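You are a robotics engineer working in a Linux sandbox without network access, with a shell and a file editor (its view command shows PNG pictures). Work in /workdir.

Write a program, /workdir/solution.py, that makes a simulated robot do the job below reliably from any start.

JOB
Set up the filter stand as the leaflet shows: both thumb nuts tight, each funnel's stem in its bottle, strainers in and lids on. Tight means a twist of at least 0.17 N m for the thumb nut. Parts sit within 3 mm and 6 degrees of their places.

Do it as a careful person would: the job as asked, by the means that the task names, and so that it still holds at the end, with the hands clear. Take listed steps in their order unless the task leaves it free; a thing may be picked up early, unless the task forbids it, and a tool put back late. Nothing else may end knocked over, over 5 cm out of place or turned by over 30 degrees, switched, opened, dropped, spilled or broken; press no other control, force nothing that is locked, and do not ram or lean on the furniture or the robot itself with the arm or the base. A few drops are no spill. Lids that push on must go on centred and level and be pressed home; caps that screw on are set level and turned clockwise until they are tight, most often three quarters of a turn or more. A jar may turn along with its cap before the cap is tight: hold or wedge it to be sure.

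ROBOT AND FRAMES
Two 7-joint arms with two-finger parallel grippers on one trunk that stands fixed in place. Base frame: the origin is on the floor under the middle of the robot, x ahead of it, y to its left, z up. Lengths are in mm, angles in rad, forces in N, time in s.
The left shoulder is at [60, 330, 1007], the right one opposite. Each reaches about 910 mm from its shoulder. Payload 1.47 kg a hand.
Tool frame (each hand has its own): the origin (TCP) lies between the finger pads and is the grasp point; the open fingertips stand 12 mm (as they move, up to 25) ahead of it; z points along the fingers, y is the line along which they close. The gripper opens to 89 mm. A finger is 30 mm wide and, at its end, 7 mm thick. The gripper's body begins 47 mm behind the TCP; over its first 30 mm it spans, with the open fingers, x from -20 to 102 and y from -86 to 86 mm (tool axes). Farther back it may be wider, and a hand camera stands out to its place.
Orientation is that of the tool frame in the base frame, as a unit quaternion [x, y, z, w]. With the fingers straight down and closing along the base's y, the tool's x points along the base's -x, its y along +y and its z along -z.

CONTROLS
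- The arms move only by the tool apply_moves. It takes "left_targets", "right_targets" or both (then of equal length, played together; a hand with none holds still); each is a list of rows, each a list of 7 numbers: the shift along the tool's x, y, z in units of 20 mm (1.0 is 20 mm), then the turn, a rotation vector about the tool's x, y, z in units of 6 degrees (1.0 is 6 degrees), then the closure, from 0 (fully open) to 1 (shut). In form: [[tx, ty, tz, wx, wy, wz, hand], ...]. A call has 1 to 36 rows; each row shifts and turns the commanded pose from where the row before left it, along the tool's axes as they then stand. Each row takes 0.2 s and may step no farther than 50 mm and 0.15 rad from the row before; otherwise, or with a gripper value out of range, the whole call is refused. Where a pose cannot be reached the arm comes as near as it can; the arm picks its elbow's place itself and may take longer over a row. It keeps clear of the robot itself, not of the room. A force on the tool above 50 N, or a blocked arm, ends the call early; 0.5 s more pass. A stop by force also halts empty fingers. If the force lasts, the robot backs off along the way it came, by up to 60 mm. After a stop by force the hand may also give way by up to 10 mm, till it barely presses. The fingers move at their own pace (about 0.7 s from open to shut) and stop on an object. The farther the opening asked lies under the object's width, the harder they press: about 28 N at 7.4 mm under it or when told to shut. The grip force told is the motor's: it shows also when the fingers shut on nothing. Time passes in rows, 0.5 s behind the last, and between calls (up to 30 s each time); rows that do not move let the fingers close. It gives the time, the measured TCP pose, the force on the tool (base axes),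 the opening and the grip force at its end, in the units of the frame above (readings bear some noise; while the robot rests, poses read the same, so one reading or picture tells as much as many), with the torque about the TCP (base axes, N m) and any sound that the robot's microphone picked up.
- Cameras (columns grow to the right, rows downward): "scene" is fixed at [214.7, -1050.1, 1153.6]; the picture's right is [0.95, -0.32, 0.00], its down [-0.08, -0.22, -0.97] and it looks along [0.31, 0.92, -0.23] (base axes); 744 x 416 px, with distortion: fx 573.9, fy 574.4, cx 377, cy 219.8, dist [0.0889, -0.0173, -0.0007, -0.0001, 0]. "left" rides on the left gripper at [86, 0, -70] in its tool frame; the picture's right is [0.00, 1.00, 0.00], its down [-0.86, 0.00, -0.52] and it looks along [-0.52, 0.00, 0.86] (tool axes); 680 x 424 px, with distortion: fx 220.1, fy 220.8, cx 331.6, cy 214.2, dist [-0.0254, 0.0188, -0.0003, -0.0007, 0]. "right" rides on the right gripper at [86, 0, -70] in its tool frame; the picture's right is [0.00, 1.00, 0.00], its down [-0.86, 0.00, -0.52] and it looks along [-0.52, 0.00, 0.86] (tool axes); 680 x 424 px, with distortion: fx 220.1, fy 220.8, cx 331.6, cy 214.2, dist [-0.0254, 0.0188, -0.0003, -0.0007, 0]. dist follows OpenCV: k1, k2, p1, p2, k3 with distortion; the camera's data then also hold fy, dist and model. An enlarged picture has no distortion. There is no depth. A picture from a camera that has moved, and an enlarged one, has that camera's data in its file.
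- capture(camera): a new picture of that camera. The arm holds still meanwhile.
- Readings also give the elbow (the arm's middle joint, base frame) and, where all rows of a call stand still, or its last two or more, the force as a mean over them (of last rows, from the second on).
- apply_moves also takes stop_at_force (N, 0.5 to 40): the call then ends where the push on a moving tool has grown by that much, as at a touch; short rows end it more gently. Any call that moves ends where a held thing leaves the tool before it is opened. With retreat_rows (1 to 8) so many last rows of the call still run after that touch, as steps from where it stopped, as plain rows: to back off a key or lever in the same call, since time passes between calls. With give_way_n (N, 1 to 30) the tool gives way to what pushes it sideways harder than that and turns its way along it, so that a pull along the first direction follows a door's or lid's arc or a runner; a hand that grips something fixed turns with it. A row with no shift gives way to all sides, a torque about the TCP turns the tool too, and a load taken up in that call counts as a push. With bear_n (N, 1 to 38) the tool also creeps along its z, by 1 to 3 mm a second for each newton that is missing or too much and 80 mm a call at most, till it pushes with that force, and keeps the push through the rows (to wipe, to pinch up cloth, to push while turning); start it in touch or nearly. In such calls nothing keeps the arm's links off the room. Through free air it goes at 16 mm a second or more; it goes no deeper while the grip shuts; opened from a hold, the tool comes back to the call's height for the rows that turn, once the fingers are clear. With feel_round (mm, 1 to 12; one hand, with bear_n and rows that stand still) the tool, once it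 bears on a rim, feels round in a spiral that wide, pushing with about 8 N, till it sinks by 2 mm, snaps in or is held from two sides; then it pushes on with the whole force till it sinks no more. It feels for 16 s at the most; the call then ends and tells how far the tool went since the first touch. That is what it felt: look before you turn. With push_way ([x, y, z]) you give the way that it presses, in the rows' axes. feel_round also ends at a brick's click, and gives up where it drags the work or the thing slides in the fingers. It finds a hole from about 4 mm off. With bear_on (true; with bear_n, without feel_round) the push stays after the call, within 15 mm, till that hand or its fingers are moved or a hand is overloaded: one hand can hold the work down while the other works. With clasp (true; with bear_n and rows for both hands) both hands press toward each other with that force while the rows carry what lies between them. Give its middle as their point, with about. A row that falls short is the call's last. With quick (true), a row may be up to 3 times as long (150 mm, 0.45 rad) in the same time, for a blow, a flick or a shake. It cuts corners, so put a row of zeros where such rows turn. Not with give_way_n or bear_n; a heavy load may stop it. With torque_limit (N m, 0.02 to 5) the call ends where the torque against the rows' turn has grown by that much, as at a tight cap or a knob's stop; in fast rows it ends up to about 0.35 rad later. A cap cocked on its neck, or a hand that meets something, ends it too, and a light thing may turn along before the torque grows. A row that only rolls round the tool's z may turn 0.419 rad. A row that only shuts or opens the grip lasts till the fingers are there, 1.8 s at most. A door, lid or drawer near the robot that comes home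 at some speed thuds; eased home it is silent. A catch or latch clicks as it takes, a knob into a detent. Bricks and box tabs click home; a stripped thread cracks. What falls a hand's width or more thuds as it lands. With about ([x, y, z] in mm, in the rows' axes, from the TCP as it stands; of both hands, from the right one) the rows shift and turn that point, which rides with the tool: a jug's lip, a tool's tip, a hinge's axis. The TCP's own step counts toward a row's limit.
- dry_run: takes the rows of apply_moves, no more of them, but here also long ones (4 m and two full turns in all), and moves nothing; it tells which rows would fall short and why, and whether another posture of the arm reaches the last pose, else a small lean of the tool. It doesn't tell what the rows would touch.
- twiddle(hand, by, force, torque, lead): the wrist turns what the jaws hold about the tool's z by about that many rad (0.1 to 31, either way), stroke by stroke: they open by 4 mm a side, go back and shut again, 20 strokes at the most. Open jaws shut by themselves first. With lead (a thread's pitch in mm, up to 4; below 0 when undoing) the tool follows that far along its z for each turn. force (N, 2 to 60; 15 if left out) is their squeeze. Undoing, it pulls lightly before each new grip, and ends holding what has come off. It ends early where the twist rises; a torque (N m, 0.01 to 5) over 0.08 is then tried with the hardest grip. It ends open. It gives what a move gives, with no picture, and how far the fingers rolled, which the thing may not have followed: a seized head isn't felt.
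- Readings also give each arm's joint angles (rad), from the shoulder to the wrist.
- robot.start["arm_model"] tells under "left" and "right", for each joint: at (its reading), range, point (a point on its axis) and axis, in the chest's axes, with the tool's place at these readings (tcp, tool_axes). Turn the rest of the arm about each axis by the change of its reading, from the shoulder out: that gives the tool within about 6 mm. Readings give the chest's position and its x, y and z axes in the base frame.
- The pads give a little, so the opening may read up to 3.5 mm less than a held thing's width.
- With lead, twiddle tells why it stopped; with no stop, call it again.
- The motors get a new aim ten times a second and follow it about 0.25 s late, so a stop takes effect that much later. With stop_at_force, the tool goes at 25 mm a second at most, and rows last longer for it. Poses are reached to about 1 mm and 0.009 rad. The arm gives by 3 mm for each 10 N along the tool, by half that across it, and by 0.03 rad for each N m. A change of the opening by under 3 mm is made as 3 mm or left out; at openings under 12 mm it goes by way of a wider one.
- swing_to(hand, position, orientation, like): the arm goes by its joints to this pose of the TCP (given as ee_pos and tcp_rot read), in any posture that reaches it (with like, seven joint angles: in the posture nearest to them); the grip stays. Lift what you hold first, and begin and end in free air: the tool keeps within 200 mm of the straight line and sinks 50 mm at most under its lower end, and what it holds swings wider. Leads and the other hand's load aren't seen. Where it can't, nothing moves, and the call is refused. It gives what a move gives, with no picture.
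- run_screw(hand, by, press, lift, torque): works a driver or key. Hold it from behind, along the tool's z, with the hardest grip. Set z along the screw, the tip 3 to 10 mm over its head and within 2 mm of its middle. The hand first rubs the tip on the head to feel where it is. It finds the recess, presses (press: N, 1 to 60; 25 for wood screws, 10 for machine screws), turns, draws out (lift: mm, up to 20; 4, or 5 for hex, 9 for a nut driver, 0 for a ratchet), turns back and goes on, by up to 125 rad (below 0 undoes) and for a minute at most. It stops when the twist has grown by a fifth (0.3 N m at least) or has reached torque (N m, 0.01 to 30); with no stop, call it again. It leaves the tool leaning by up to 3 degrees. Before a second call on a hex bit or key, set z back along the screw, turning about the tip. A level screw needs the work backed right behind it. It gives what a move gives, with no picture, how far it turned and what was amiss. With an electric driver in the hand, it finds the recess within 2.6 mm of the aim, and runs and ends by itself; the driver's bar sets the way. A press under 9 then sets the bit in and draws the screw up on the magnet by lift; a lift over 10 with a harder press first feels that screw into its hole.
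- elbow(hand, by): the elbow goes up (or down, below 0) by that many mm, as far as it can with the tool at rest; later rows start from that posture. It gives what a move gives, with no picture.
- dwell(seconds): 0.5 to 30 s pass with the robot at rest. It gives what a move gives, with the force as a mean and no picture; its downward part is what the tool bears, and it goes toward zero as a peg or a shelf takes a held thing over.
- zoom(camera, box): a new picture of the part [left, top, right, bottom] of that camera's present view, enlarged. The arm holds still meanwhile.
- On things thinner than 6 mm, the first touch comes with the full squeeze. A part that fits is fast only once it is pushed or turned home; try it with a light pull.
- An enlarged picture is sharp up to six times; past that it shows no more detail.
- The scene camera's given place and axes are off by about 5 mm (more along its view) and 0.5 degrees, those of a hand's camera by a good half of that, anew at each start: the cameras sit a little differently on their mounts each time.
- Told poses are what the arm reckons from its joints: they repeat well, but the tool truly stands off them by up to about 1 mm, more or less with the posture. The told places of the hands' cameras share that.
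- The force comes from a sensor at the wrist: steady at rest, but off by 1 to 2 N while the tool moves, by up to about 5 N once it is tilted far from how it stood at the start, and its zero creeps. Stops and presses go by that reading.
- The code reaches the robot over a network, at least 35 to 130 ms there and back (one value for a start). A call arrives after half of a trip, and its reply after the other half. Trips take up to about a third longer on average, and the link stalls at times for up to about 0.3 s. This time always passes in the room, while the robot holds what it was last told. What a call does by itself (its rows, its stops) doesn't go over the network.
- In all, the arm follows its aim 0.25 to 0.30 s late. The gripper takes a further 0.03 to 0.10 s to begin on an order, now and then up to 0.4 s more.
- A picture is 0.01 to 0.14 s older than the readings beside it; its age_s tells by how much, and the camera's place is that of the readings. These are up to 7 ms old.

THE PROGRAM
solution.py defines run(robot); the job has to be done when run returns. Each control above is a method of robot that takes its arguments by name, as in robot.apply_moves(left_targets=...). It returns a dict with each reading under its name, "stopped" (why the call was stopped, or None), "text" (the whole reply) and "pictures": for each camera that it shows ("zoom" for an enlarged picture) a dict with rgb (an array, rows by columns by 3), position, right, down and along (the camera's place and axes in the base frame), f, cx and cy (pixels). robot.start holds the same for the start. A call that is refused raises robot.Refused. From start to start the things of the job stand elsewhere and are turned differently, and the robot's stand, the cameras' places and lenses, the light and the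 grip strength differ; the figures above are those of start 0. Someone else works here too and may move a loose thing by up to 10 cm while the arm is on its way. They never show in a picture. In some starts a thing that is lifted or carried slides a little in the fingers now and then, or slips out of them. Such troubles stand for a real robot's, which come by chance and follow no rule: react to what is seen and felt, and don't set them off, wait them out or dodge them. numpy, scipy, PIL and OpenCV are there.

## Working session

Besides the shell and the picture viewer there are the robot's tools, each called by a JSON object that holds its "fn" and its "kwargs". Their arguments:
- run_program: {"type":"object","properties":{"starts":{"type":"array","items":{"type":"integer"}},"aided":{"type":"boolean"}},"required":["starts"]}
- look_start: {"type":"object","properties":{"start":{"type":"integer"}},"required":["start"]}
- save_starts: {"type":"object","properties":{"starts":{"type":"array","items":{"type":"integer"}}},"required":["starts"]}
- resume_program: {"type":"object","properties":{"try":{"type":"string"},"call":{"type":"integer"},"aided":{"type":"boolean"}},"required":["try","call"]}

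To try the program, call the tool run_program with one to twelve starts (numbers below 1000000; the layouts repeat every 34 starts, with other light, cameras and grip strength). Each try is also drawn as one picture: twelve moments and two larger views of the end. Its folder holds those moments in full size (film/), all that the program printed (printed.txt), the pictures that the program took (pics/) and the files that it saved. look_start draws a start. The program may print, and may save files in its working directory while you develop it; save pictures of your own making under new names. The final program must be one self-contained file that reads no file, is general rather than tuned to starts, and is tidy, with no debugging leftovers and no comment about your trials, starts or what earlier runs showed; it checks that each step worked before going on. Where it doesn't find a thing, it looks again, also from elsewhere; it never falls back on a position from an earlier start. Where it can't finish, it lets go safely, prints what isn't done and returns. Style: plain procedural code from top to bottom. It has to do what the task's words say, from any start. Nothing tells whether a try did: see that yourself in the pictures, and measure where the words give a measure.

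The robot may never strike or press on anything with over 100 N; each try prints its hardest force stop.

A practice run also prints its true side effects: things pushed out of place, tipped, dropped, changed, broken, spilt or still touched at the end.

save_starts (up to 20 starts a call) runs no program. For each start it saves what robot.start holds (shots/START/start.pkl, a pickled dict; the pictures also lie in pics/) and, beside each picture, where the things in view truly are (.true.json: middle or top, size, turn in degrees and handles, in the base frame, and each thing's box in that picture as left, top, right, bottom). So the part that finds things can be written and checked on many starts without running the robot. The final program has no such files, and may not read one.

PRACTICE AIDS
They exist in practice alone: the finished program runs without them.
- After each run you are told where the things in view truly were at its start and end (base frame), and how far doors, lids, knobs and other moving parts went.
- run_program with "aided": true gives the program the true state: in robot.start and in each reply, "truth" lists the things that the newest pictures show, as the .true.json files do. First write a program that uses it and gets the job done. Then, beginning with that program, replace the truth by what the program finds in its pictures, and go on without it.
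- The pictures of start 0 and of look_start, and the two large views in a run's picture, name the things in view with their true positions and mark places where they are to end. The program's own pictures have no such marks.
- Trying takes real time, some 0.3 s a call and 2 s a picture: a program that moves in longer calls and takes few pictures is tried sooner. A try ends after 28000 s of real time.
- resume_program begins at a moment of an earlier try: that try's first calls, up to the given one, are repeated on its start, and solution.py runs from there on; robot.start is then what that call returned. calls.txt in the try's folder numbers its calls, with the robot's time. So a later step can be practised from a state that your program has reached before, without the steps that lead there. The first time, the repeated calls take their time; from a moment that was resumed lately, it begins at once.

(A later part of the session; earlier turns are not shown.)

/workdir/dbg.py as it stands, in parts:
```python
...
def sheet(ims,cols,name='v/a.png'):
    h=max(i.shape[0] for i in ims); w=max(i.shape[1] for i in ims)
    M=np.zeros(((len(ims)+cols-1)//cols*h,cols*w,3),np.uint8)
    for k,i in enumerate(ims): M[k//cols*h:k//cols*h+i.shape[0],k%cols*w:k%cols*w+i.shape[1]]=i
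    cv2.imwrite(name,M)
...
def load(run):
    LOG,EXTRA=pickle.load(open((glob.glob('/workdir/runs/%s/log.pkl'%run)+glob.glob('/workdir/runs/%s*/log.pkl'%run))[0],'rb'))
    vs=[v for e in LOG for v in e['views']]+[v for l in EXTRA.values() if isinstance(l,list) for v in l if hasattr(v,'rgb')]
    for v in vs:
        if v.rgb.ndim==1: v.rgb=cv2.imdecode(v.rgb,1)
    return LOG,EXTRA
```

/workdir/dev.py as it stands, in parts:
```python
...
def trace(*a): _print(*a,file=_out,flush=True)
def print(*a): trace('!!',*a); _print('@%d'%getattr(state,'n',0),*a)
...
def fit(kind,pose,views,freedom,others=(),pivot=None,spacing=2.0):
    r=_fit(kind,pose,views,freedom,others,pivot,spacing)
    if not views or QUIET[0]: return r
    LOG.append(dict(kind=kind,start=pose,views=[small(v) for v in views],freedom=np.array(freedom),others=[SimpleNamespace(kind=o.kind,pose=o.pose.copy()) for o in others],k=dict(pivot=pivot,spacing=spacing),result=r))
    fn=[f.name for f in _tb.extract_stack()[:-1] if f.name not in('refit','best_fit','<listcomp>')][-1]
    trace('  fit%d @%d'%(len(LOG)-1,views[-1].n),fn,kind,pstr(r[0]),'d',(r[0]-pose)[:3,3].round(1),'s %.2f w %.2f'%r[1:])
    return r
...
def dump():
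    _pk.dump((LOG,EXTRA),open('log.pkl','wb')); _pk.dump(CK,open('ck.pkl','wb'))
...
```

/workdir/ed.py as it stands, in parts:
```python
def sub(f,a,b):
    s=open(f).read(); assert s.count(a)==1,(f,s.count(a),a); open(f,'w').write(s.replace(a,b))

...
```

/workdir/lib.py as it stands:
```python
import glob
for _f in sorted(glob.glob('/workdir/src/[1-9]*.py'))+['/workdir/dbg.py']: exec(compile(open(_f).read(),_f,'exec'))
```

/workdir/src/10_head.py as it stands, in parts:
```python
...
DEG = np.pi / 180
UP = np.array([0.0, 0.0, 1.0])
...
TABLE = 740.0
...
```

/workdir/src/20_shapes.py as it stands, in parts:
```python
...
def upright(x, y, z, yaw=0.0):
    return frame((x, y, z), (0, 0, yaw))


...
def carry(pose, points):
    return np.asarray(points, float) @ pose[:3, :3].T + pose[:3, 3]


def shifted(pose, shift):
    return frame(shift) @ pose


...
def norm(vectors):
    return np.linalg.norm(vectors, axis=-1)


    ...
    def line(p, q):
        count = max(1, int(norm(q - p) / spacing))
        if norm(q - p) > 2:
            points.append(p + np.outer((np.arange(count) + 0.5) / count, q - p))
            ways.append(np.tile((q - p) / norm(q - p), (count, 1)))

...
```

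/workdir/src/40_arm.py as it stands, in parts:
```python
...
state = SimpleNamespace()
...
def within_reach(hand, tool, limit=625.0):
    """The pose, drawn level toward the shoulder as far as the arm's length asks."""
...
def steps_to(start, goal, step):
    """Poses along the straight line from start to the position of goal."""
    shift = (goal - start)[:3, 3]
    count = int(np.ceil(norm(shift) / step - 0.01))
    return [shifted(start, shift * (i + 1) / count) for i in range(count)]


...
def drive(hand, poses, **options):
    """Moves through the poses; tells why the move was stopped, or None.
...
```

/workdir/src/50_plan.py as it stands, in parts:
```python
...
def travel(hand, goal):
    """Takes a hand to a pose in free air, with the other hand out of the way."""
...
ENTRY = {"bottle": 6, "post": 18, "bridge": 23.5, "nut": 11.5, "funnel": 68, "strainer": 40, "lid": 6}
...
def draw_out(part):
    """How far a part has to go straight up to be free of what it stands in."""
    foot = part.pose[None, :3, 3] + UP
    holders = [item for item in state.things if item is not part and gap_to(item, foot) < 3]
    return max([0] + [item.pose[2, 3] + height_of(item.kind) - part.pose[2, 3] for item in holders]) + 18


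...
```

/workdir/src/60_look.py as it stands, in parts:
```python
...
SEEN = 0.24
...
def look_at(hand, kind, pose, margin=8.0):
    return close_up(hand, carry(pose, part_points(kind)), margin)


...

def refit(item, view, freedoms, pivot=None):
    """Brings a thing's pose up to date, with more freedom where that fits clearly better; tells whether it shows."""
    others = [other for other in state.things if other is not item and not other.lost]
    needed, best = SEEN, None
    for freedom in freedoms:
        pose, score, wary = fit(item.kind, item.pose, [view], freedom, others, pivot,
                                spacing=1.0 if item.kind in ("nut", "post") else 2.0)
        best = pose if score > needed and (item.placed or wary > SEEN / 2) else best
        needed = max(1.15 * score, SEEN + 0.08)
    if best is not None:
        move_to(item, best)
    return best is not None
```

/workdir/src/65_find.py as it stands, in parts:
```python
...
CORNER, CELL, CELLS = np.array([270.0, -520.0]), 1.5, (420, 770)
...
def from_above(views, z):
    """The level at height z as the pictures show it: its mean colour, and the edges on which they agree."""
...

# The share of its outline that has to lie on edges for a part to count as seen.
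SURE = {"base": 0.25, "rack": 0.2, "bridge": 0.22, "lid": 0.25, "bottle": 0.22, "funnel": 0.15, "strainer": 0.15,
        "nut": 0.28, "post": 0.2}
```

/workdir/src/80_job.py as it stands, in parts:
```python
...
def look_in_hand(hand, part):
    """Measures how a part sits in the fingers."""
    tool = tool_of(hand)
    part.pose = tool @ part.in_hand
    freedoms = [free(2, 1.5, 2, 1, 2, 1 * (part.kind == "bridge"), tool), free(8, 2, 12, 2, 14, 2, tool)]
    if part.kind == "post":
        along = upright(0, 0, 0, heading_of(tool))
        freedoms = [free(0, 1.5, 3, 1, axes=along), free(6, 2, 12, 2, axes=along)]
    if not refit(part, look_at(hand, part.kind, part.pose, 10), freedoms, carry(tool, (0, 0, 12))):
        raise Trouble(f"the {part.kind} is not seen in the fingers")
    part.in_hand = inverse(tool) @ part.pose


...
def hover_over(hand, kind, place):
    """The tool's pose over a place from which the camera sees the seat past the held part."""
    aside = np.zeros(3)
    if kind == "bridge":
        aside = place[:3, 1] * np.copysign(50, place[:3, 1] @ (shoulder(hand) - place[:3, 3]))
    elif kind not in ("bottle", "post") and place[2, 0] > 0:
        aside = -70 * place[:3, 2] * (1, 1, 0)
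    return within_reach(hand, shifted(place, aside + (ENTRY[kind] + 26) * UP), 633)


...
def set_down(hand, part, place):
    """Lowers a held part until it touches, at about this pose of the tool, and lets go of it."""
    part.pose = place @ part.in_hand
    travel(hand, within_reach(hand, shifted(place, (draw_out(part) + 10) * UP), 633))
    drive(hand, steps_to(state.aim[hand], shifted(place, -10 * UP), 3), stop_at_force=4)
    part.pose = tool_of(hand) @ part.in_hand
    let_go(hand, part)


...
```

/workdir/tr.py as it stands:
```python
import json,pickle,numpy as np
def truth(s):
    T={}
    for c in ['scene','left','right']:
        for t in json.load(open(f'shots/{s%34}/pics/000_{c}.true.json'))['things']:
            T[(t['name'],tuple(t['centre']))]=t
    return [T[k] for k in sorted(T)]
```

View /workdir/runs/048_start169/film.png

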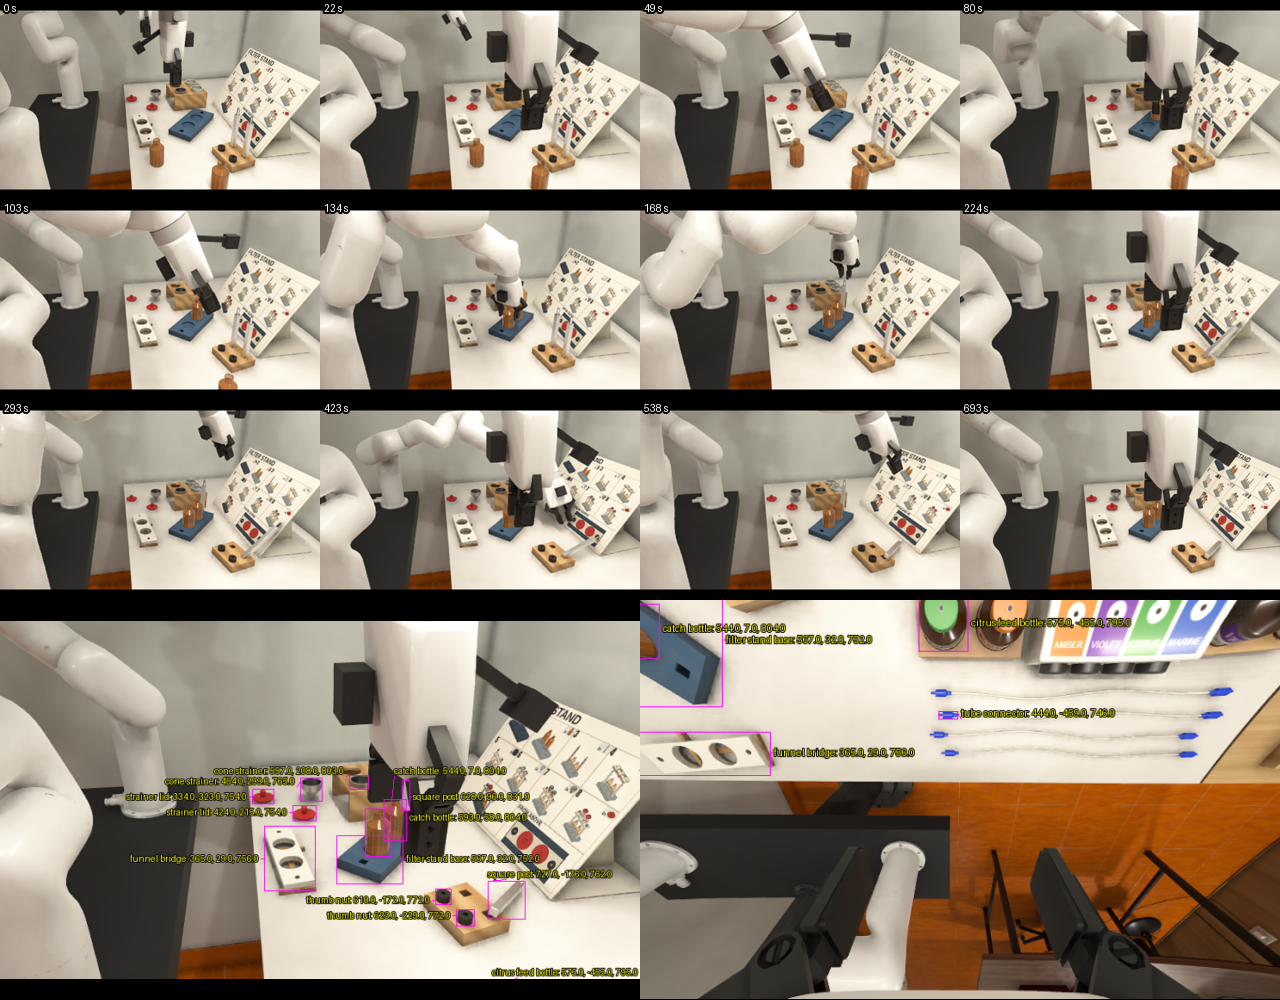

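```bash
cd /workdir; cat sf.py; cat dbg.py | head -40; python3 sf.py 048_start169 3 0.66 64 69 75
```

```text
# sf.py run cols scale idx...  (idx 'r12' = raw)
from lib import *
import sys
LOG,_=load(sys.argv[1]); ims=[]
for a in sys.argv[4:]:
    e=LOG[int(a.lstrip('r'))]
    ims.append(draw(e['views'][-1],[] if a[0]=='r' else [(e['kind'],e['result'][0],e['others'])],float(sys.argv[3]),'%s %s %.2f'%(a,e['kind'],e['result'][1])))
sheet(ims,int(sys.argv[2]))
import pickle,glob,time
def draw(view,items,sc=1.0,txt=''):
    im=cv2.resize(view.rgb[...,::-1].copy(),None,fx=sc,fy=sc,interpolation=cv2.INTER_AREA if sc<1 else cv2.INTER_CUBIC)
    for kind,pose,*o in items:
        P,_=outline(kind,carry(inverse(pose),view.pose[:3,3]),1.5); P=carry(pose,P)
        s=in_sight(view,P,o[0] if o else ()); uv,_=project(view,P)
        for (u,v),k in zip((uv+0.5)*sc-0.5,s):
            if abs(u)<5000 and abs(v)<5000: cv2.circle(im,(int(round(u*8)),int(round(v*8))),6,(0,255,0) if k else (0,0,255),-1,cv2.LINE_AA,3)
    cv2.putText(im,txt,(3,14),0,0.45,(0,0,0),3);cv2.putText(im,txt,(3,14),0,0.45,(0,255,255),1)
    return im
def sheet(ims,cols,name='v/a.png'):
    h=max(i.shape[0] for i in ims); w=max(i.shape[1] for i in ims)
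    M=np.zeros(((len(ims)+cols-1)//cols*h,cols*w,3),np.uint8)
    for k,i in enumerate(ims): M[k//cols*h:k//cols*h+i.shape[0],k%cols*w:k%cols*w+i.shape[1]]=i
    cv2.imwrite(name,M)
def pstr(p): return '%s r%s'%(p[:3,3].round(2),(turn_of(p)/DEG).round(2))
def oldview(p,corr=None):
    h=p['hand']; t=frame(p['read'][h+'_ee_pos']); t[:3,:3]=Rotation.from_quat(p['read'][h+'_tcp_rot']).as_matrix()
    return make_view(p,np.eye(4) if corr is None else corr,t,p['read'][h+'_gripper_width'])
np.set_printoptions(suppress=True,linewidth=200)
def load(run):
    LOG,EXTRA=pickle.load(open((glob.glob('/workdir/runs/%s/log.pkl'%run)+glob.glob('/workdir/runs/%s*/log.pkl'%run))[0],'rb'))
    vs=[v for e in LOG for v in e['views']]+[v for l in EXTRA.values() if isinstance(l,list) for v in l if hasattr(v,'rgb')]
    for v in vs:
        if v.rgb.ndim==1: v.rgb=cv2.imdecode(v.rgb,1)
    return LOG,EXTRA
```

View /workdir/v/a.png

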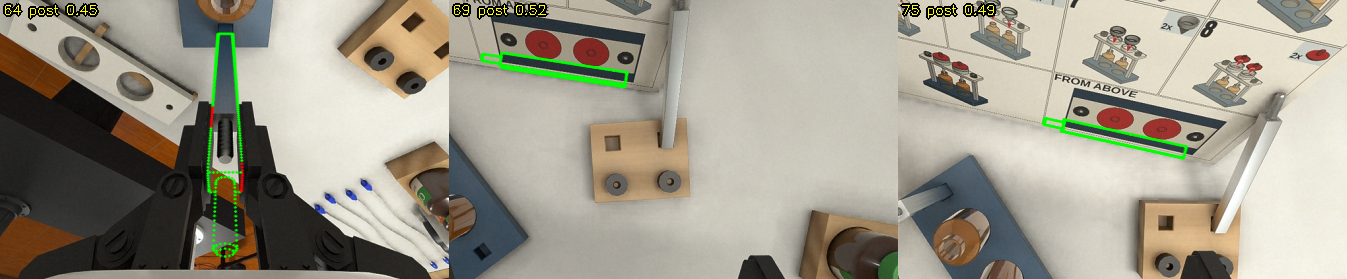

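```bash
cd /workdir; cat src/30_fit.py
```

```text
# ---------------------------------------------------------------- fitting shapes to pictures

def project(view, points):
    """Pixels and depths of points of the room."""
    local = carry(inverse(view.pose), points)
    depth = local[..., 2]
    x, y = np.moveaxis(local[..., :2] / np.maximum(depth, 1.0)[..., None], -1, 0)
    k1, k2, p1, p2, k3 = view.dist
    r2 = np.minimum(x * x + y * y, 4.0)
    gain = 1 + r2 * (k1 + r2 * (k2 + r2 * k3))
    u = x * gain + 2 * p1 * x * y + p2 * (r2 + 2 * x * x)
    v = y * gain + p1 * (r2 + 2 * y * y) + 2 * p2 * x * y
    pixels = np.stack([view.fx * u + view.cx, view.fy * v + view.cy], axis=-1)
    return np.where(depth[..., None] > 10, pixels, -1e4), depth


def sample(image, pixels):
    return cv2.remap(image, pixels.astype(np.float32), None, cv2.INTER_LINEAR)


def make_view(picture, correction, tool=None, width=0.0):
    told = np.eye(4)
    told[:3] = np.c_[picture["right"], picture["down"], picture["along"], picture["position"]]
    told[:3, :3] = Rotation.from_matrix(told[:3, :3]).as_matrix()
    return SimpleNamespace(told=told, pose=told @ correction, tool=tool, width=width, rgb=picture["rgb"],
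                           fx=picture["f"], fy=picture.get("fy", picture["f"]), cx=picture["cx"], cy=picture["cy"],
                           dist=picture.get("dist", (0, 0, 0, 0, 0)), tint=None)


def slopes_of(view):
    """The picture's colour slopes along its columns and rows, and the slope that mere grain gives."""
    smooth = cv2.GaussianBlur(view.rgb.astype(np.float32), (0, 0), 1.0)
    light = cv2.blur(smooth.mean(axis=2), (31, 31))[..., None] + 40
    du, dv = (cv2.Scharr(smooth, cv2.CV_32F, i, 1 - i) / (32 * light) for i in (1, 0))
    return du, dv, max(0.004, 3 * np.percentile(norm(du[::3, ::3]), 40))


def in_sight(view, points, others=()):
    """Which points the picture shows, neither behind the gripper nor behind one of the other parts."""
    pixels, _ = project(view, points)
    size = np.array(view.rgb.shape[1::-1])
    seen = ((pixels > 3) & (pixels < size - 4)).all(axis=1)
    eye = view.pose[:3, 3]
    if view.tool is not None:
        local = inverse(view.tool)
        seen &= ~behind_boxes(hand_boxes(view.width)[1:], carry(local, points), carry(local, eye))
    for other in others:
        local = inverse(other.pose)
        if seen.any():
            seen[seen] = ~hidden(other.kind, carry(local, points[seen]), carry(local, eye))
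    return seen


def find_edges(view, slopes, kind, pose, reach, others, spacing):
    """For each visible point of a part's outline: the picture's edges within reach across it.

    Gives the points, the direction in the room in which each is measured, the edges' offsets (mm), their weights,
    the size of a pixel there and how many points crowd there; None if the part is out of sight.
    """
    points, ways = outline(kind, carry(inverse(pose), view.pose[:3, 3]), spacing)
    points, ways = carry(pose, points), ways @ pose[:3, :3].T
    across = np.cross(ways, points - view.pose[:3, 3])
    seen = in_sight(view, points, others) & (norm(across) > 0.15 * norm(points - view.pose[:3, 3]))
    if seen.sum() < 8:
        return None
    points, ways, across = points[seen], ways[seen], across[seen] / norm(across[seen])[:, None]
    pixels, _ = project(view, points)
    along = project(view, points + 0.1 * ways)[0] - pixels
    along /= norm(along)[:, None]
    normal = along[:, ::-1] * (1, -1)
    scale = ((project(view, points + 0.1 * across)[0] - pixels) * normal).sum(axis=1) * 10
    normal, scale = normal * np.sign(scale)[:, None], abs(scale)
    count = int(min(120, reach * np.median(scale))) + 4
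    steps = np.arange(-count, count + 1)
    du, dv, grain = slopes
    line = pixels[:, None] + steps[:, None] * normal[:, None]
    gu, gv = [sum(sample(d, line + t * along[:, None]) for t in (-1.5, 0, 1.5)) / 3 for d in (du, dv)]
    strength = norm(gu * normal[:, None, :1] + gv * normal[:, None, 1:])
    askew = norm(gu * along[:, None, :1] + gv * along[:, None, 1:])
    before, here, after = strength[:, :-2], strength[:, 1:-1], strength[:, 2:]
    weight = here ** 2 / (here ** 2 + grain ** 2 + 6 * askew[:, 1:-1] ** 2) * (0.6 + 0.4 * here / (here + 6 * grain))
    weight *= (here > before) & (here >= after)
    offset = steps[1:-1] + 0.5 * (before - after) / np.minimum(before - 2 * here + after, -1e-9)
    best = np.argsort(-weight, axis=1)[:, :int(5 + reach)]
    weight, offset = np.take_along_axis(weight, best, 1), np.take_along_axis(offset, best, 1)
    crowd = np.exp(-0.5 * (distance.cdist(pixels, pixels) / (2.5 * scale)) ** 2).sum(axis=0)
    return points, across, np.where(weight > 0, offset, 0) / scale[:, None], weight, 1 / scale, crowd


def agreement(moves, offset, weight, width):
    """How well each outline point, moved across by so much, lies on an edge of the picture."""
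    return weight * np.exp(-0.5 * ((offset - moves[..., None]) / width[:, None]) ** 2)


def fit(kind, pose, views, freedom, others=(), pivot=None, spacing=2.0):
    """The pose near the given one at which a part's outline lies best on the pictures' edges.

    freedom has a row (shift, turn) for each way in which the part may be off, as long as it may be off.
    Gives the pose, the share of the visible outline that lies on edges, and a warier share,
    in which lines that crowd count once and a short outline counts for little.
    """
    freedom = np.array(freedom, float)
    pivot = carry(pose, (0, 0, height_of(kind))) if pivot is None else pivot
    random, pictures = np.random.default_rng(0), [(view, slopes_of(view)) for view in views]
    start, total, score, wary = pose, np.zeros(len(freedom)), 0.0, 0.0
    size = np.mean(norm(carry(pose, outline(kind, np.array([90.0, 0, 400]), 6)[0]) - pivot))
    reach = (norm(freedom[:, :3]) + 1.3 * size * norm(freedom[:, 3:])).max() * 1.3
    for stage, widths in enumerate(((1.0, 0.7), (0.6, 0.4), (0.3, 0.25, 0.2))):
        found = [find_edges(*picture, kind, pose, (reach, 3.0, 1.5)[stage], others, spacing * (1.5, 1, 1)[stage])
                 for picture in pictures]
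        found = [edges for edges in found if edges is not None]
        if not found:
            return start, 0.0, 0.0
        columns = min(edges[2].shape[1] for edges in found)
        points, across, pixel, crowd = (np.concatenate([edges[i] for edges in found]) for i in (0, 1, 4, 5))
        offset, weight = (np.vstack([edges[i][:, :columns] for edges in found]) for i in (2, 3))
        centre = pivot + total @ freedom[:, :3]
        effect = np.c_[across, np.cross(points - centre, across)] @ freedom.T
        trials = np.zeros((1, len(freedom)))
        if stage == 0:
            trials = np.vstack([trials, random.uniform(-1, 1, (400 * len(freedom), len(freedom)))])
            trials[1::2] *= 0.5
            blur = np.hypot(max(0.8, reach / 10), 0.6 * pixel)
            grid = np.linspace(-reach * 1.5, reach * 1.5, 121)
            table = agreement(np.tile(grid[:, None], (1, len(points))), offset, weight, blur).max(axis=2)
            index = np.clip(np.rint((trials @ effect.T - grid[0]) / (grid[1] - grid[0])), 0, 120).astype(int)
            trials = trials[np.argsort(-table[index, np.arange(len(points))].sum(axis=1))[:10]]
        elif stage == 1:
            nudge = 1.0 / np.maximum(abs(effect).mean(axis=0) * 1.5, 1.0)
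            trials = np.vstack([trials, np.diag(nudge), -np.diag(nudge)])
        for width in np.repeat(widths, 3):
            blur = np.hypot(width, 0.5 * pixel)
            match = agreement(trials @ effect.T, offset, weight, blur)
            pull = match / (match.sum(axis=2, keepdims=True) + 0.1) * weight / blur[:, None] ** 2
            stiffness = np.einsum("ni,tn,nj->tij", effect, pull.sum(axis=2), effect, optimize=True)
            force = (pull * offset).sum(axis=2) @ effect - 4 * total
            trials = np.linalg.solve(stiffness + 4 * np.eye(len(freedom)), force[..., None])[..., 0]
        matches = agreement(trials @ effect.T, offset, weight, blur).max(axis=2)
        scores = matches.mean(axis=1)
        step = trials[scores.argmax()] @ freedom
        total = total + trials[scores.argmax()]
        pose = shifted(turned(pose, step[3:], centre), step[:3])
        score, wary = scores.max(), (matches[scores.argmax()] / crowd).sum() / ((1 / crowd).sum() + 12)
    return pose, score, wary


def free(x=0.0, y=0.0, z=0.0, roll=0.0, pitch=0.0, yaw=0.0, axes=np.eye(4)):
    """Rows of freedom for fit: shifts (mm) along and turns (degrees) about the axes of a pose."""
    rows = np.diag([x, y, z, roll * DEG, pitch * DEG, yaw * DEG])
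    rows = rows[rows.any(axis=1)]
    return np.c_[rows[:, :3] @ axes[:3, :3].T, rows[:, 3:] @ axes[:3, :3].T]
```

```bash
cd /workdir; python3 - <<'E'
import glob,re,numpy as np
for f in sorted(glob.glob('runs/0[2-4]*/trace.txt')):
    L=open(f).read().split('\n')
    for i,l in enumerate(L):
        if l.startswith(' inhand'):
            v=np.array([float(x) for x in re.findall(r'-?\d+\.?\d*',l)])
            if np.abs(v[:3]).max()>3.0 or np.abs(v[3:]).max()>5:
                k=re.search(r'look_in_hand (\w+)',L[i-1]); print(f.split('/')[1],k and k.group(1),l,re.findall(r's ([\d.]+) w',L[i-2]+L[i-1]))
E
grep -h "not seen in the fingers\|met something\|does not go" runs/0[34]*/printed.txt | sed 's/@[0-9]* //' | sort | uniq -c | sort -rn
```

```text
023_start25 post  inhand [-0.95 -0.5   3.33] [0.16 0.   0.05] ['0.58', '0.57']
028_start50 funnel  inhand [-3.26 -0.42 -4.31] [ 0.15  3.88 -0.03] ['0.45', '0.51']
030_start28 bridge  inhand [ 0.44 -0.01 -0.16] [ 0.11 -7.28  0.03] ['0.46', '0.46']
032_start29 bottle  inhand [ 8.05 -0.5   9.34] [-0.03  2.21  0.01] ['0.21', '0.35']
032_start29 bottle  inhand [-2.91  0.92  3.95] [-0.25 17.45 -0.36] ['0.29', '0.38']
032_start29 funnel  inhand [-0.2  1.2  3.1] [-0.08  0.82  0.  ] ['0.50', '0.50']
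033_start100 bridge  inhand [-2.95  0.52  4.13] [ 0.32 -0.16  0.14] ['0.41', '0.41']
033_start100 bridge  inhand [0.23 0.13 1.94] [-0.16 -7.92 -0.06] ['0.42', '0.42']
033_start101 bottle  inhand [ 0.45 -0.56  2.02] [ 0.19 -5.76 -0.01] ['0.61', '0.61']
033_start101 nut  inhand [-0.07  1.44 -3.21] [ 0.01 -0.36 -0.  ] ['0.68', '0.69']
033_start114 post  inhand [-1.38 -1.14  3.27] [-0.22  0.   -0.14] ['0.53', '0.62']
033_start118 post  inhand [-2.35 -0.49  3.78] [0.3  0.   0.19] ['0.58', '0.59']
033_start118 funnel  inhand [-3.79 -1.1  -1.62] [ 0.6   2.13 -0.01] ['0.59', '0.60']
034_start138 bottle  inhand [-1.1  -1.32 12.8 ] [0.69 0.22 0.13] ['0.28', '0.57']
037_start141 bridge  inhand [ 0.67  0.02 -0.13] [-0.24 -6.84  0.09] ['0.50', '0.50']
037_start142 bottle  inhand [-1.67 -0.25  6.88] [ 0.14 -1.41  0.01] ['0.41', '0.60']
037_start142 lid  inhand [3.73 1.53 1.06] [-1.48 -1.58 -0.01] ['0.59', '0.61']
038_start147 bottle  inhand [-3.72  0.68  2.01] [-0.09  1.6  -0.  ] ['0.50', '0.50']
038_start148 bottle  inhand [-2.7  -0.63  4.25] [-0.19  0.51 -0.  ] ['0.66', '0.65']
038_start148 lid  inhand [-2.93 -0.26  5.82] [0.49 0.37 0.  ] ['0.58', '0.58']
040_start151 lid  inhand [-1.9   1.36  4.9 ] [-0.1   0.06 -0.  ] ['0.63', '0.63']
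040_start154 lid  inhand [ 0.57 -0.84  3.1 ] [ 0.01 -0.41  0.  ] ['0.68', '0.67']
041_start156 strainer  inhand [-3.63 -0.21  3.56] [-0.94 -0.58 -0.  ] ['0.42', '0.43']
041_start158 post  inhand [-3.48 -1.13  2.48] [-0.04  0.   -0.  ] ['0.47', '0.59']
041_start160 bottle  inhand [-14.94  -0.17   9.96] [ 0.75 -0.46 -0.87] ['0.23', '0.44']
042_start163 funnel  inhand [6.09 0.04 2.17] [-0.07 -4.94  0.06] ['0.21', '0.33']
042_start166 bottle  inhand [-3.26  0.53  1.26] [0.27 0.9  0.  ] ['0.44', '0.44']
048_start167 strainer  inhand [-0.06  0.07  2.21] [ 0.14 -5.03 -0.  ] ['0.62', '0.62']
048_start168 post  inhand [-1.7   0.17  3.86] [-0.05 -0.   -0.02] ['0.64', '0.64']
048_start168 strainer  inhand [-2.47  0.56  4.32] [ 2.14 -0.19  0.01] ['0.67', '0.68']
     12 With a strainer: the fingers met something on their way to the strainer.
     11 With a lid: the fingers met something on their way to the lid.
      6 With a post: the right hand met something.
      6 With a bottle: the right hand met something.
      3 With a funnel: the funnel does not go into its place.
      2 With a post: the fingers met something on their way to the post.
      2 With a nut: the right hand met something.
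      1 With a post: the left hand met something.
      1 With a post: the fingers met something beside the post.
      1 With a bottle: the left hand met something.
      1 With a bottle: the bottle is not seen in the fingers.
      1 Putting the post back: the right hand met something.
```

```bash
cd /workdir; cat lib.py; cat t30.py | head -40; cat > t53.py <<'E'
from lib import *
import sys
ims=[]
for r in sys.argv[1:]:
    LOG,EX=load(r); V=EX['survey'][:16]
    for v in V: v.tint=None
    colour,edges=from_above(V,TABLE)
    areas,_=ndimage.label((abs(edges) < 0.3) & (colour != 0).any(axis=2) & (colour.min(axis=2) > -0.6)); bare=areas==np.bincount(areas[areas>0]).argmax()
    im=np.clip(np.exp(colour)*200,0,255).astype(np.uint8)[...,::-1].copy(); im[~bare]=im[~bare]*0.6+(0,0,80)
    for x in range(300,901,100): cv2.line(im,(int((x-CORNER[0])/CELL),0),(int((x-CORNER[0])/CELL),12),(0,255,0),1)
    cv2.putText(im,r[-3:],(3,30),0,0.6,(0,255,255),2)
    ims.append(cv2.resize(im,None,fx=0.6,fy=0.6,interpolation=cv2.INTER_AREA))
sheet(ims,6)
E
python3 t53.py 048_start167 048_start168 048_start169 048_start170 048_start171 048_start172 042_start162 042_start163 042_start164 042_start165 041_start156 041_start157
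```

```text
import glob
for _f in sorted(glob.glob('/workdir/src/[1-9]*.py'))+['/workdir/dbg.py']: exec(compile(open(_f).read(),_f,'exec'))
# offline planning (grips + routes) on layouts; optional toppled samples
exec(open('/workdir/lib.py').read())
from tr import truth
import sys
exec(open('dev.py').read().split('NAMES=')[1].split('_run=')[0].join(['NAMES=','']))
def setup(s):
    begin(SimpleNamespace(start=pickle.load(open('shots/%d/start.pkl'%s,'rb'))))
    T=truth(s); T=T if isinstance(T,list) else list(T.values()); state.things=true_things(T); state.surveyed=True
    state.reading=dict(state.reading)
    front=min(t.pose[0,3] for t in state.things)-55
    X=CORNER[0]+CELL*np.arange(CELLS[0])[None]; Y=CORNER[1]+CELL*np.arange(CELLS[1])[:,None]
    state.bare=(X>front)&(Y>-350); state.bridge_rest=np.zeros(state.bare.shape,np.uint8)
    b=all_of('bridge')[0].pose; state.bare&=np.hypot(X-b[0,3],Y-b[1,3])>75
def put(hand,tool,w,joints=None):
    state.aim[hand]=tool; state.reading[hand+'_joint angles']=posture(hand,tool) if joints is None else joints; state.reading[hand+'_gripper_width']=w; state.closure[hand]=closure_for(w)
STAT=[]
def go(hand,goal):
    t=time.time()
    try: up,over,down,stops=route(hand,goal)
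    except Trouble: return '!'
    q=postures_along(hand,stops[-1],down)[-1] if stops else postures_along(hand,joints_of(hand),up+over+down)[-1]
    put(hand,goal,width_of(hand),q); STAT.append((time.time()-t,over[-1][2,3]))
    return str(len(stops)) if stops else '-'
PARK={'left':tool_pose((480,300,1400),0,70*DEG),'right':tool_pose((420,-470,1100),0)}
def simulate(part,ch,pick,place,rest):
    hand=ch[0]; part.grip=ch[1]; kind=part.kind; r=''
    if state.busy!=hand:
        r+='p'+go(state.busy,PARK[state.busy]); state.busy=hand
    state.reading[hand+'_gripper_width']=part.grip.width+16; state.closure[hand]=closure_for(part.grip.width+16)
    r+=go(hand,within_reach(hand,lifted(pick,rise_over(part,pick)+25),633))
    put(hand,shifted(pick,draw_out(part)*UP),part.grip.width,follow(hand,joints_of(hand),shifted(pick,draw_out(part)*UP),6)); part.in_hand=inverse(pick)@part.pose; state.held[hand]=part
    r+=go(hand,within_reach(hand,hover_over(hand,kind,place) if rest is None else lifted(place,30),633)); state.held[hand]=None
    return r
def steps():
    far=1 if all_of('base')[0].pose[0,0]>0 else -1
    for kind in ("bottle", "post", "bridge", "nut", "funnel", "strainer", "lid"):
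        for o in (1,-1)[:COUNTS[kind]]:
            side=o*far; seat=seat_of(kind,side); c=[i for i in all_of(kind) if not i.placed]
            part=min(c,key=lambda item: norm((item.pose - seat)[:2, 3])) if c else thing(kind,seat)
            if not c: state.things.append(part)
```

View /workdir/v/a.png

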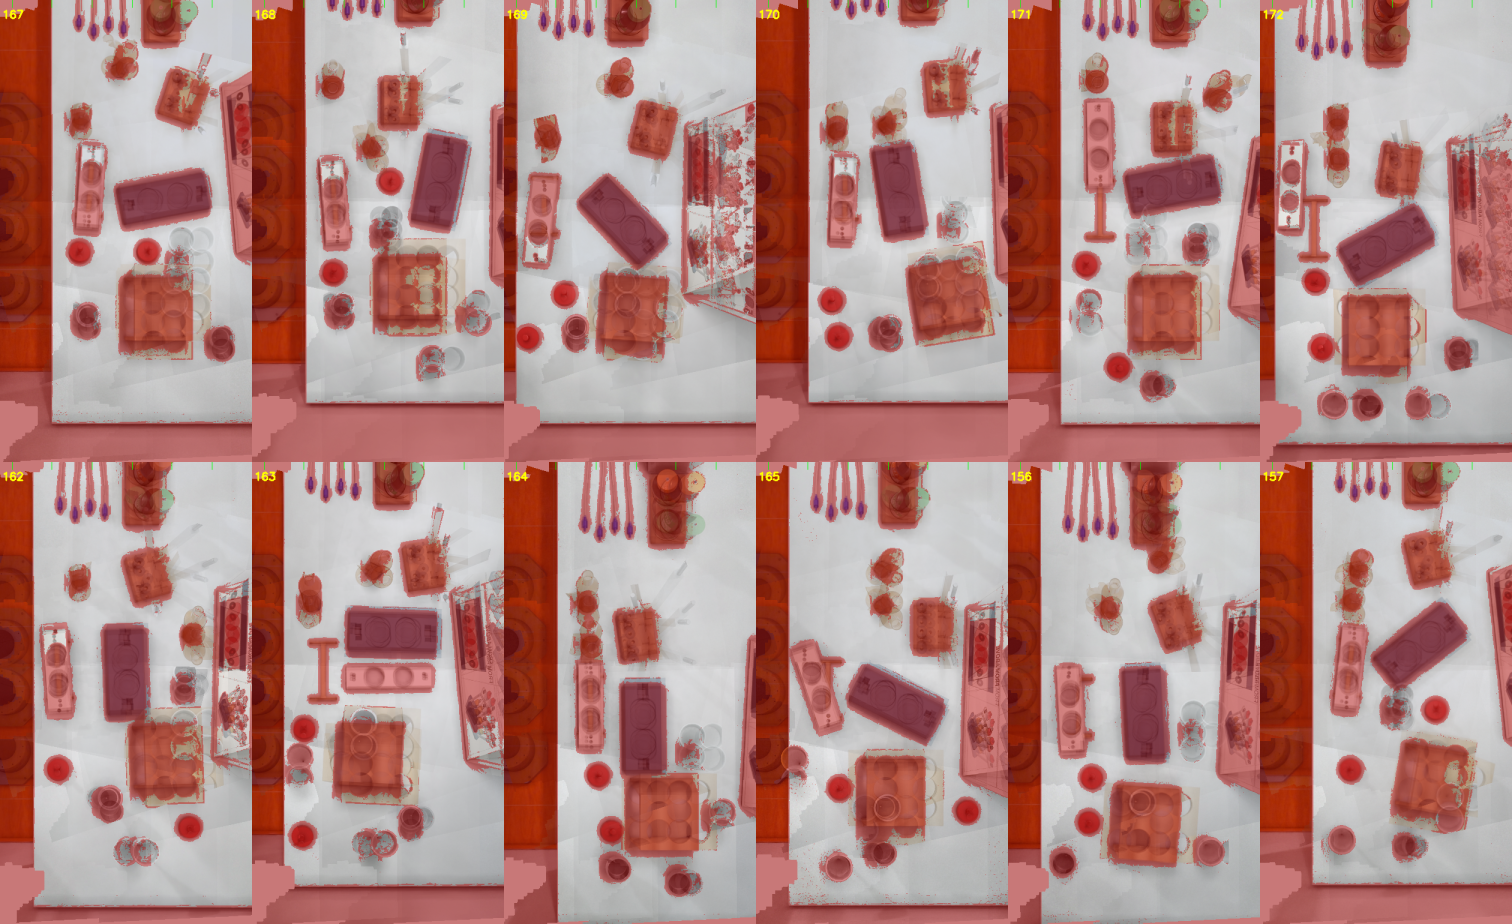

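```bash
cd /workdir; cat > t54.py <<'E'
# in-hand fits with falls, on logged pictures
from lib import *
import sys,re
for r in sys.argv[1:]:
    LOG,_=load(r); T=open(glob.glob('runs/%s*/trace.txt'%r)[0]).read()
    ids=[int(i) for i in re.findall(r'fit(\d+) @\d+ look_in_hand',T)]; out=[]
    for a,b in zip(ids[::2],ids[1::2]):
        e=LOG[b]; s0,s1=LOG[a]['result'][1],e['result'][1]; need=max(1.15*s0,1.15*s1,0.32); row=[]
        for fall in (12,24):
            p,s,w=fit(e['kind'],shifted(e['start'],-fall*UP),e['views'],e['freedom'],e['others'],**e['k']); d=(p-e['start'])[:3,3]
            if s>need/1.15*1.03 and norm((p-e['result'][0])[:3,3])>3: row.append('%s f%d s %.2f (%.2f %.2f) d %s%s'%(e['kind'],fall,s,s0,s1,d.round(),' TAKEN' if s>need else ''))
        if row: print(r,b,row,flush=True)
E
timeout 570 python3 t54.py 048_start169 048_start167 048_start168 048_start170 048_start171 048_start172 034_start138 041_start160 041_start158 041_start159 041_start161 > o1.txt 2>&1 & timeout 570 python3 t54.py 042_start162 042_start163 042_start165 042_start166 041_start156 041_start157 040_start150 040_start151 040_start152 040_start153 040_start154 040_start155 > o2.txt 2>&1; wait; cat o1.txt o2.txt
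```

```text
048_start169 65 ['post f12 s 0.56 (0.45 0.49) d [ -1.  -1. -36.] TAKEN', 'post f24 s 0.61 (0.45 0.49) d [ -1.  -1. -36.] TAKEN']
034_start138 45 ['bottle f12 s 0.54 (0.23 0.29) d [ -0.   1. -18.] TAKEN', 'bottle f24 s 0.43 (0.23 0.29) d [  4.  -1. -19.] TAKEN']
042_start163 141 ['funnel f12 s 0.49 (0.21 0.33) d [ 2.  1. -8.] TAKEN']
```

```bash
cd /workdir; python3 - <<'E'
from ed import *
sub('src/60_look.py','''def refit(item, view, freedoms, pivot=None):
    """Brings a thing's pose up to date, with more freedom where that fits clearly better; tells whether it shows."""
    others = [other for other in state.things if other is not item and not other.lost]
    needed, best = SEEN, None
    for freedom in freedoms:
        pose, score, wary = fit(item.kind, item.pose, [view], freedom, others, pivot,
                                spacing=1.0 if item.kind in ("nut", "post") else 2.0)
        best = pose if score > needed and (item.placed or wary > SEEN / 2) else best
        needed = max(1.15 * score, SEEN + 0.08)
''','''def refit(item, view, freedoms, pivot=None, falls=()):
    """Brings a thing's pose up to date; tells whether it shows.

    More freedom, or a pose lower by one of the falls, is taken only where it fits clearly better.
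    """
    others = [other for other in state.things if other is not item and not other.lost]
    needed, best = SEEN, None
    for fall, freedom in [(0, freedom) for freedom in freedoms] + [(fall, freedoms[-1]) for fall in falls]:
        pose, score, wary = fit(item.kind, shifted(item.pose, -fall * UP), [view], freedom, others, pivot,
                                spacing=1.0 if item.kind in ("nut", "post") else 2.0)
        best = pose if score > needed and (item.placed or wary > SEEN / 2) else best
        needed = max(needed, 1.15 * score, SEEN + 0.08)
''')
sub('src/80_job.py','''    """Measures how a part sits in the fingers."""''','''    """Measures how a part sits in the fingers, in which it may have slid down."""''')
sub('src/80_job.py','''    if not refit(part, look_at(hand, part.kind, part.pose, 10), freedoms, carry(tool, (0, 0, 12))):
''','''    falls = (12, 24, 36) if part.kind == "post" else (10, 20)
    if not refit(part, look_at(hand, part.kind, part.pose, 10), freedoms, carry(tool, (0, 0, 12)), falls):
''')
sub('src/80_job.py','''aside + (ENTRY[kind] + 26) * UP), 633)''','''aside + (ENTRY[kind] + (42 if kind == "post" else 26)) * UP), 633)''')
sub('src/80_job.py','''    travel(hand, within_reach(hand, shifted(place, (draw_out(part) + 10) * UP), 633))
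    drive(hand, steps_to(state.aim[hand], shifted(place, -10 * UP), 3), stop_at_force=4)
''','''    high, low = (within_reach(hand, shifted(place, (draw_out(part) + rise) * UP), 633) for rise in (35, 5))
    travel(hand, high)
    drive(hand, steps_to(state.aim[hand], low, 4) + steps_to(low, shifted(place, -10 * UP), 3), stop_at_force=4)
''')
sub('src/65_find.py','''

# The share of its outline that has to lie on edges for a part''','''

def find_leaflet(bare):
    """The middle of the leaflet's foot, which is the long straight border of the bare table behind the parts."""
    border = np.roll(bare, 2, axis=1).astype(np.float32) - np.roll(bare, -2, axis=1)
    border[:, :bare.any(axis=0).argmax() + int(390 / CELL)] = 0
    options = []
    for yaw in np.arange(-10, 11) * DEG:
        ends = carry(upright(30, 150, 0, yaw), [(0, side * LEAFLET / CELL, 0) for side in (-1, 1)])
        line = cv2.line(np.zeros((301, 61), np.float32), *np.rint(ends[:, :2]).astype(int).tolist(), 1)
        _, score, _, cell = cv2.minMaxLoc(cv2.filter2D(border, -1, line, borderType=cv2.BORDER_CONSTANT))
        options.append((score, upright(*(CORNER + CELL * np.array(cell)), TABLE, yaw)))
    return max(options, key=first)[1]


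# The share of its outline that has to lie on edges for a part''')
E
cat > t55.py <<'E'
# measured leaflet for each layout -> leaf.pkl
from lib import *
import sys,re,os
LEAFLET=215
runs={}
for d in sorted(glob.glob('runs/0[2-4]*_start*')):
    if os.path.exists(d+'/log.pkl') and os.path.exists(d+'/trace.txt') and '#1 ' in open(d+'/trace.txt').read(3000): runs[int(d.split('start')[1])%34]=d[5:]
print(len(runs)); ims=[]; out={}
for l,r in sorted(runs.items()):
    LOG,EX=pickle.load(open('runs/%s/log.pkl'%r,'rb')); V=EX['survey'][:16]
    for v in V: v.tint=None; v.rgb=cv2.imdecode(v.rgb,1) if v.rgb.ndim==1 else v.rgb
    colour,edges=from_above(V,TABLE)
    areas,_=ndimage.label((abs(edges) < 0.3) & (colour != 0).any(axis=2) & (colour.min(axis=2) > -0.6)); bare=areas==np.bincount(areas[areas>0]).argmax()
    p=find_leaflet(bare); out[l]=(bare,p,r,colour.astype(np.float16))
    im=np.clip(np.exp(colour)*200,0,255).astype(np.uint8)[...,::-1].copy(); im[~bare]=im[~bare]*0.8+(0,0,40)
    e=((carry(p,[(0,-LEAFLET,0),(0,LEAFLET,0)])[:,:2]-CORNER)/CELL).astype(int).tolist(); cv2.line(im,*e,(0,255,0),2)
    im=im[120:640,240:].copy(); cv2.putText(im,'%d %d'%(l,p[0,3]),(3,30),0,0.8,(255,0,0),2)
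    ims.append(cv2.resize(im,None,fx=0.7,fy=0.7,interpolation=cv2.INTER_AREA))
sheet(ims,12); pickle.dump(out,open('leaf.pkl','wb'))
E
python3 t55.py
```

```text
34Traceback (most recent call last):
  File "/workdir/t55.py", line 14, in <module>
    p=find_leaflet(bare); out[l]=(bare,p,r,colour.astype(np.float16))
  File "/workdir/src/65_find.py", line 173, in find_leaflet
    ends = carry(upright(30, 150, 0, yaw), [(0, side * LEAFLET / CELL, 0) for side in (-1, 1)])
                                                       ^^^^^^^
NameError: name 'LEAFLET' is not defined
```

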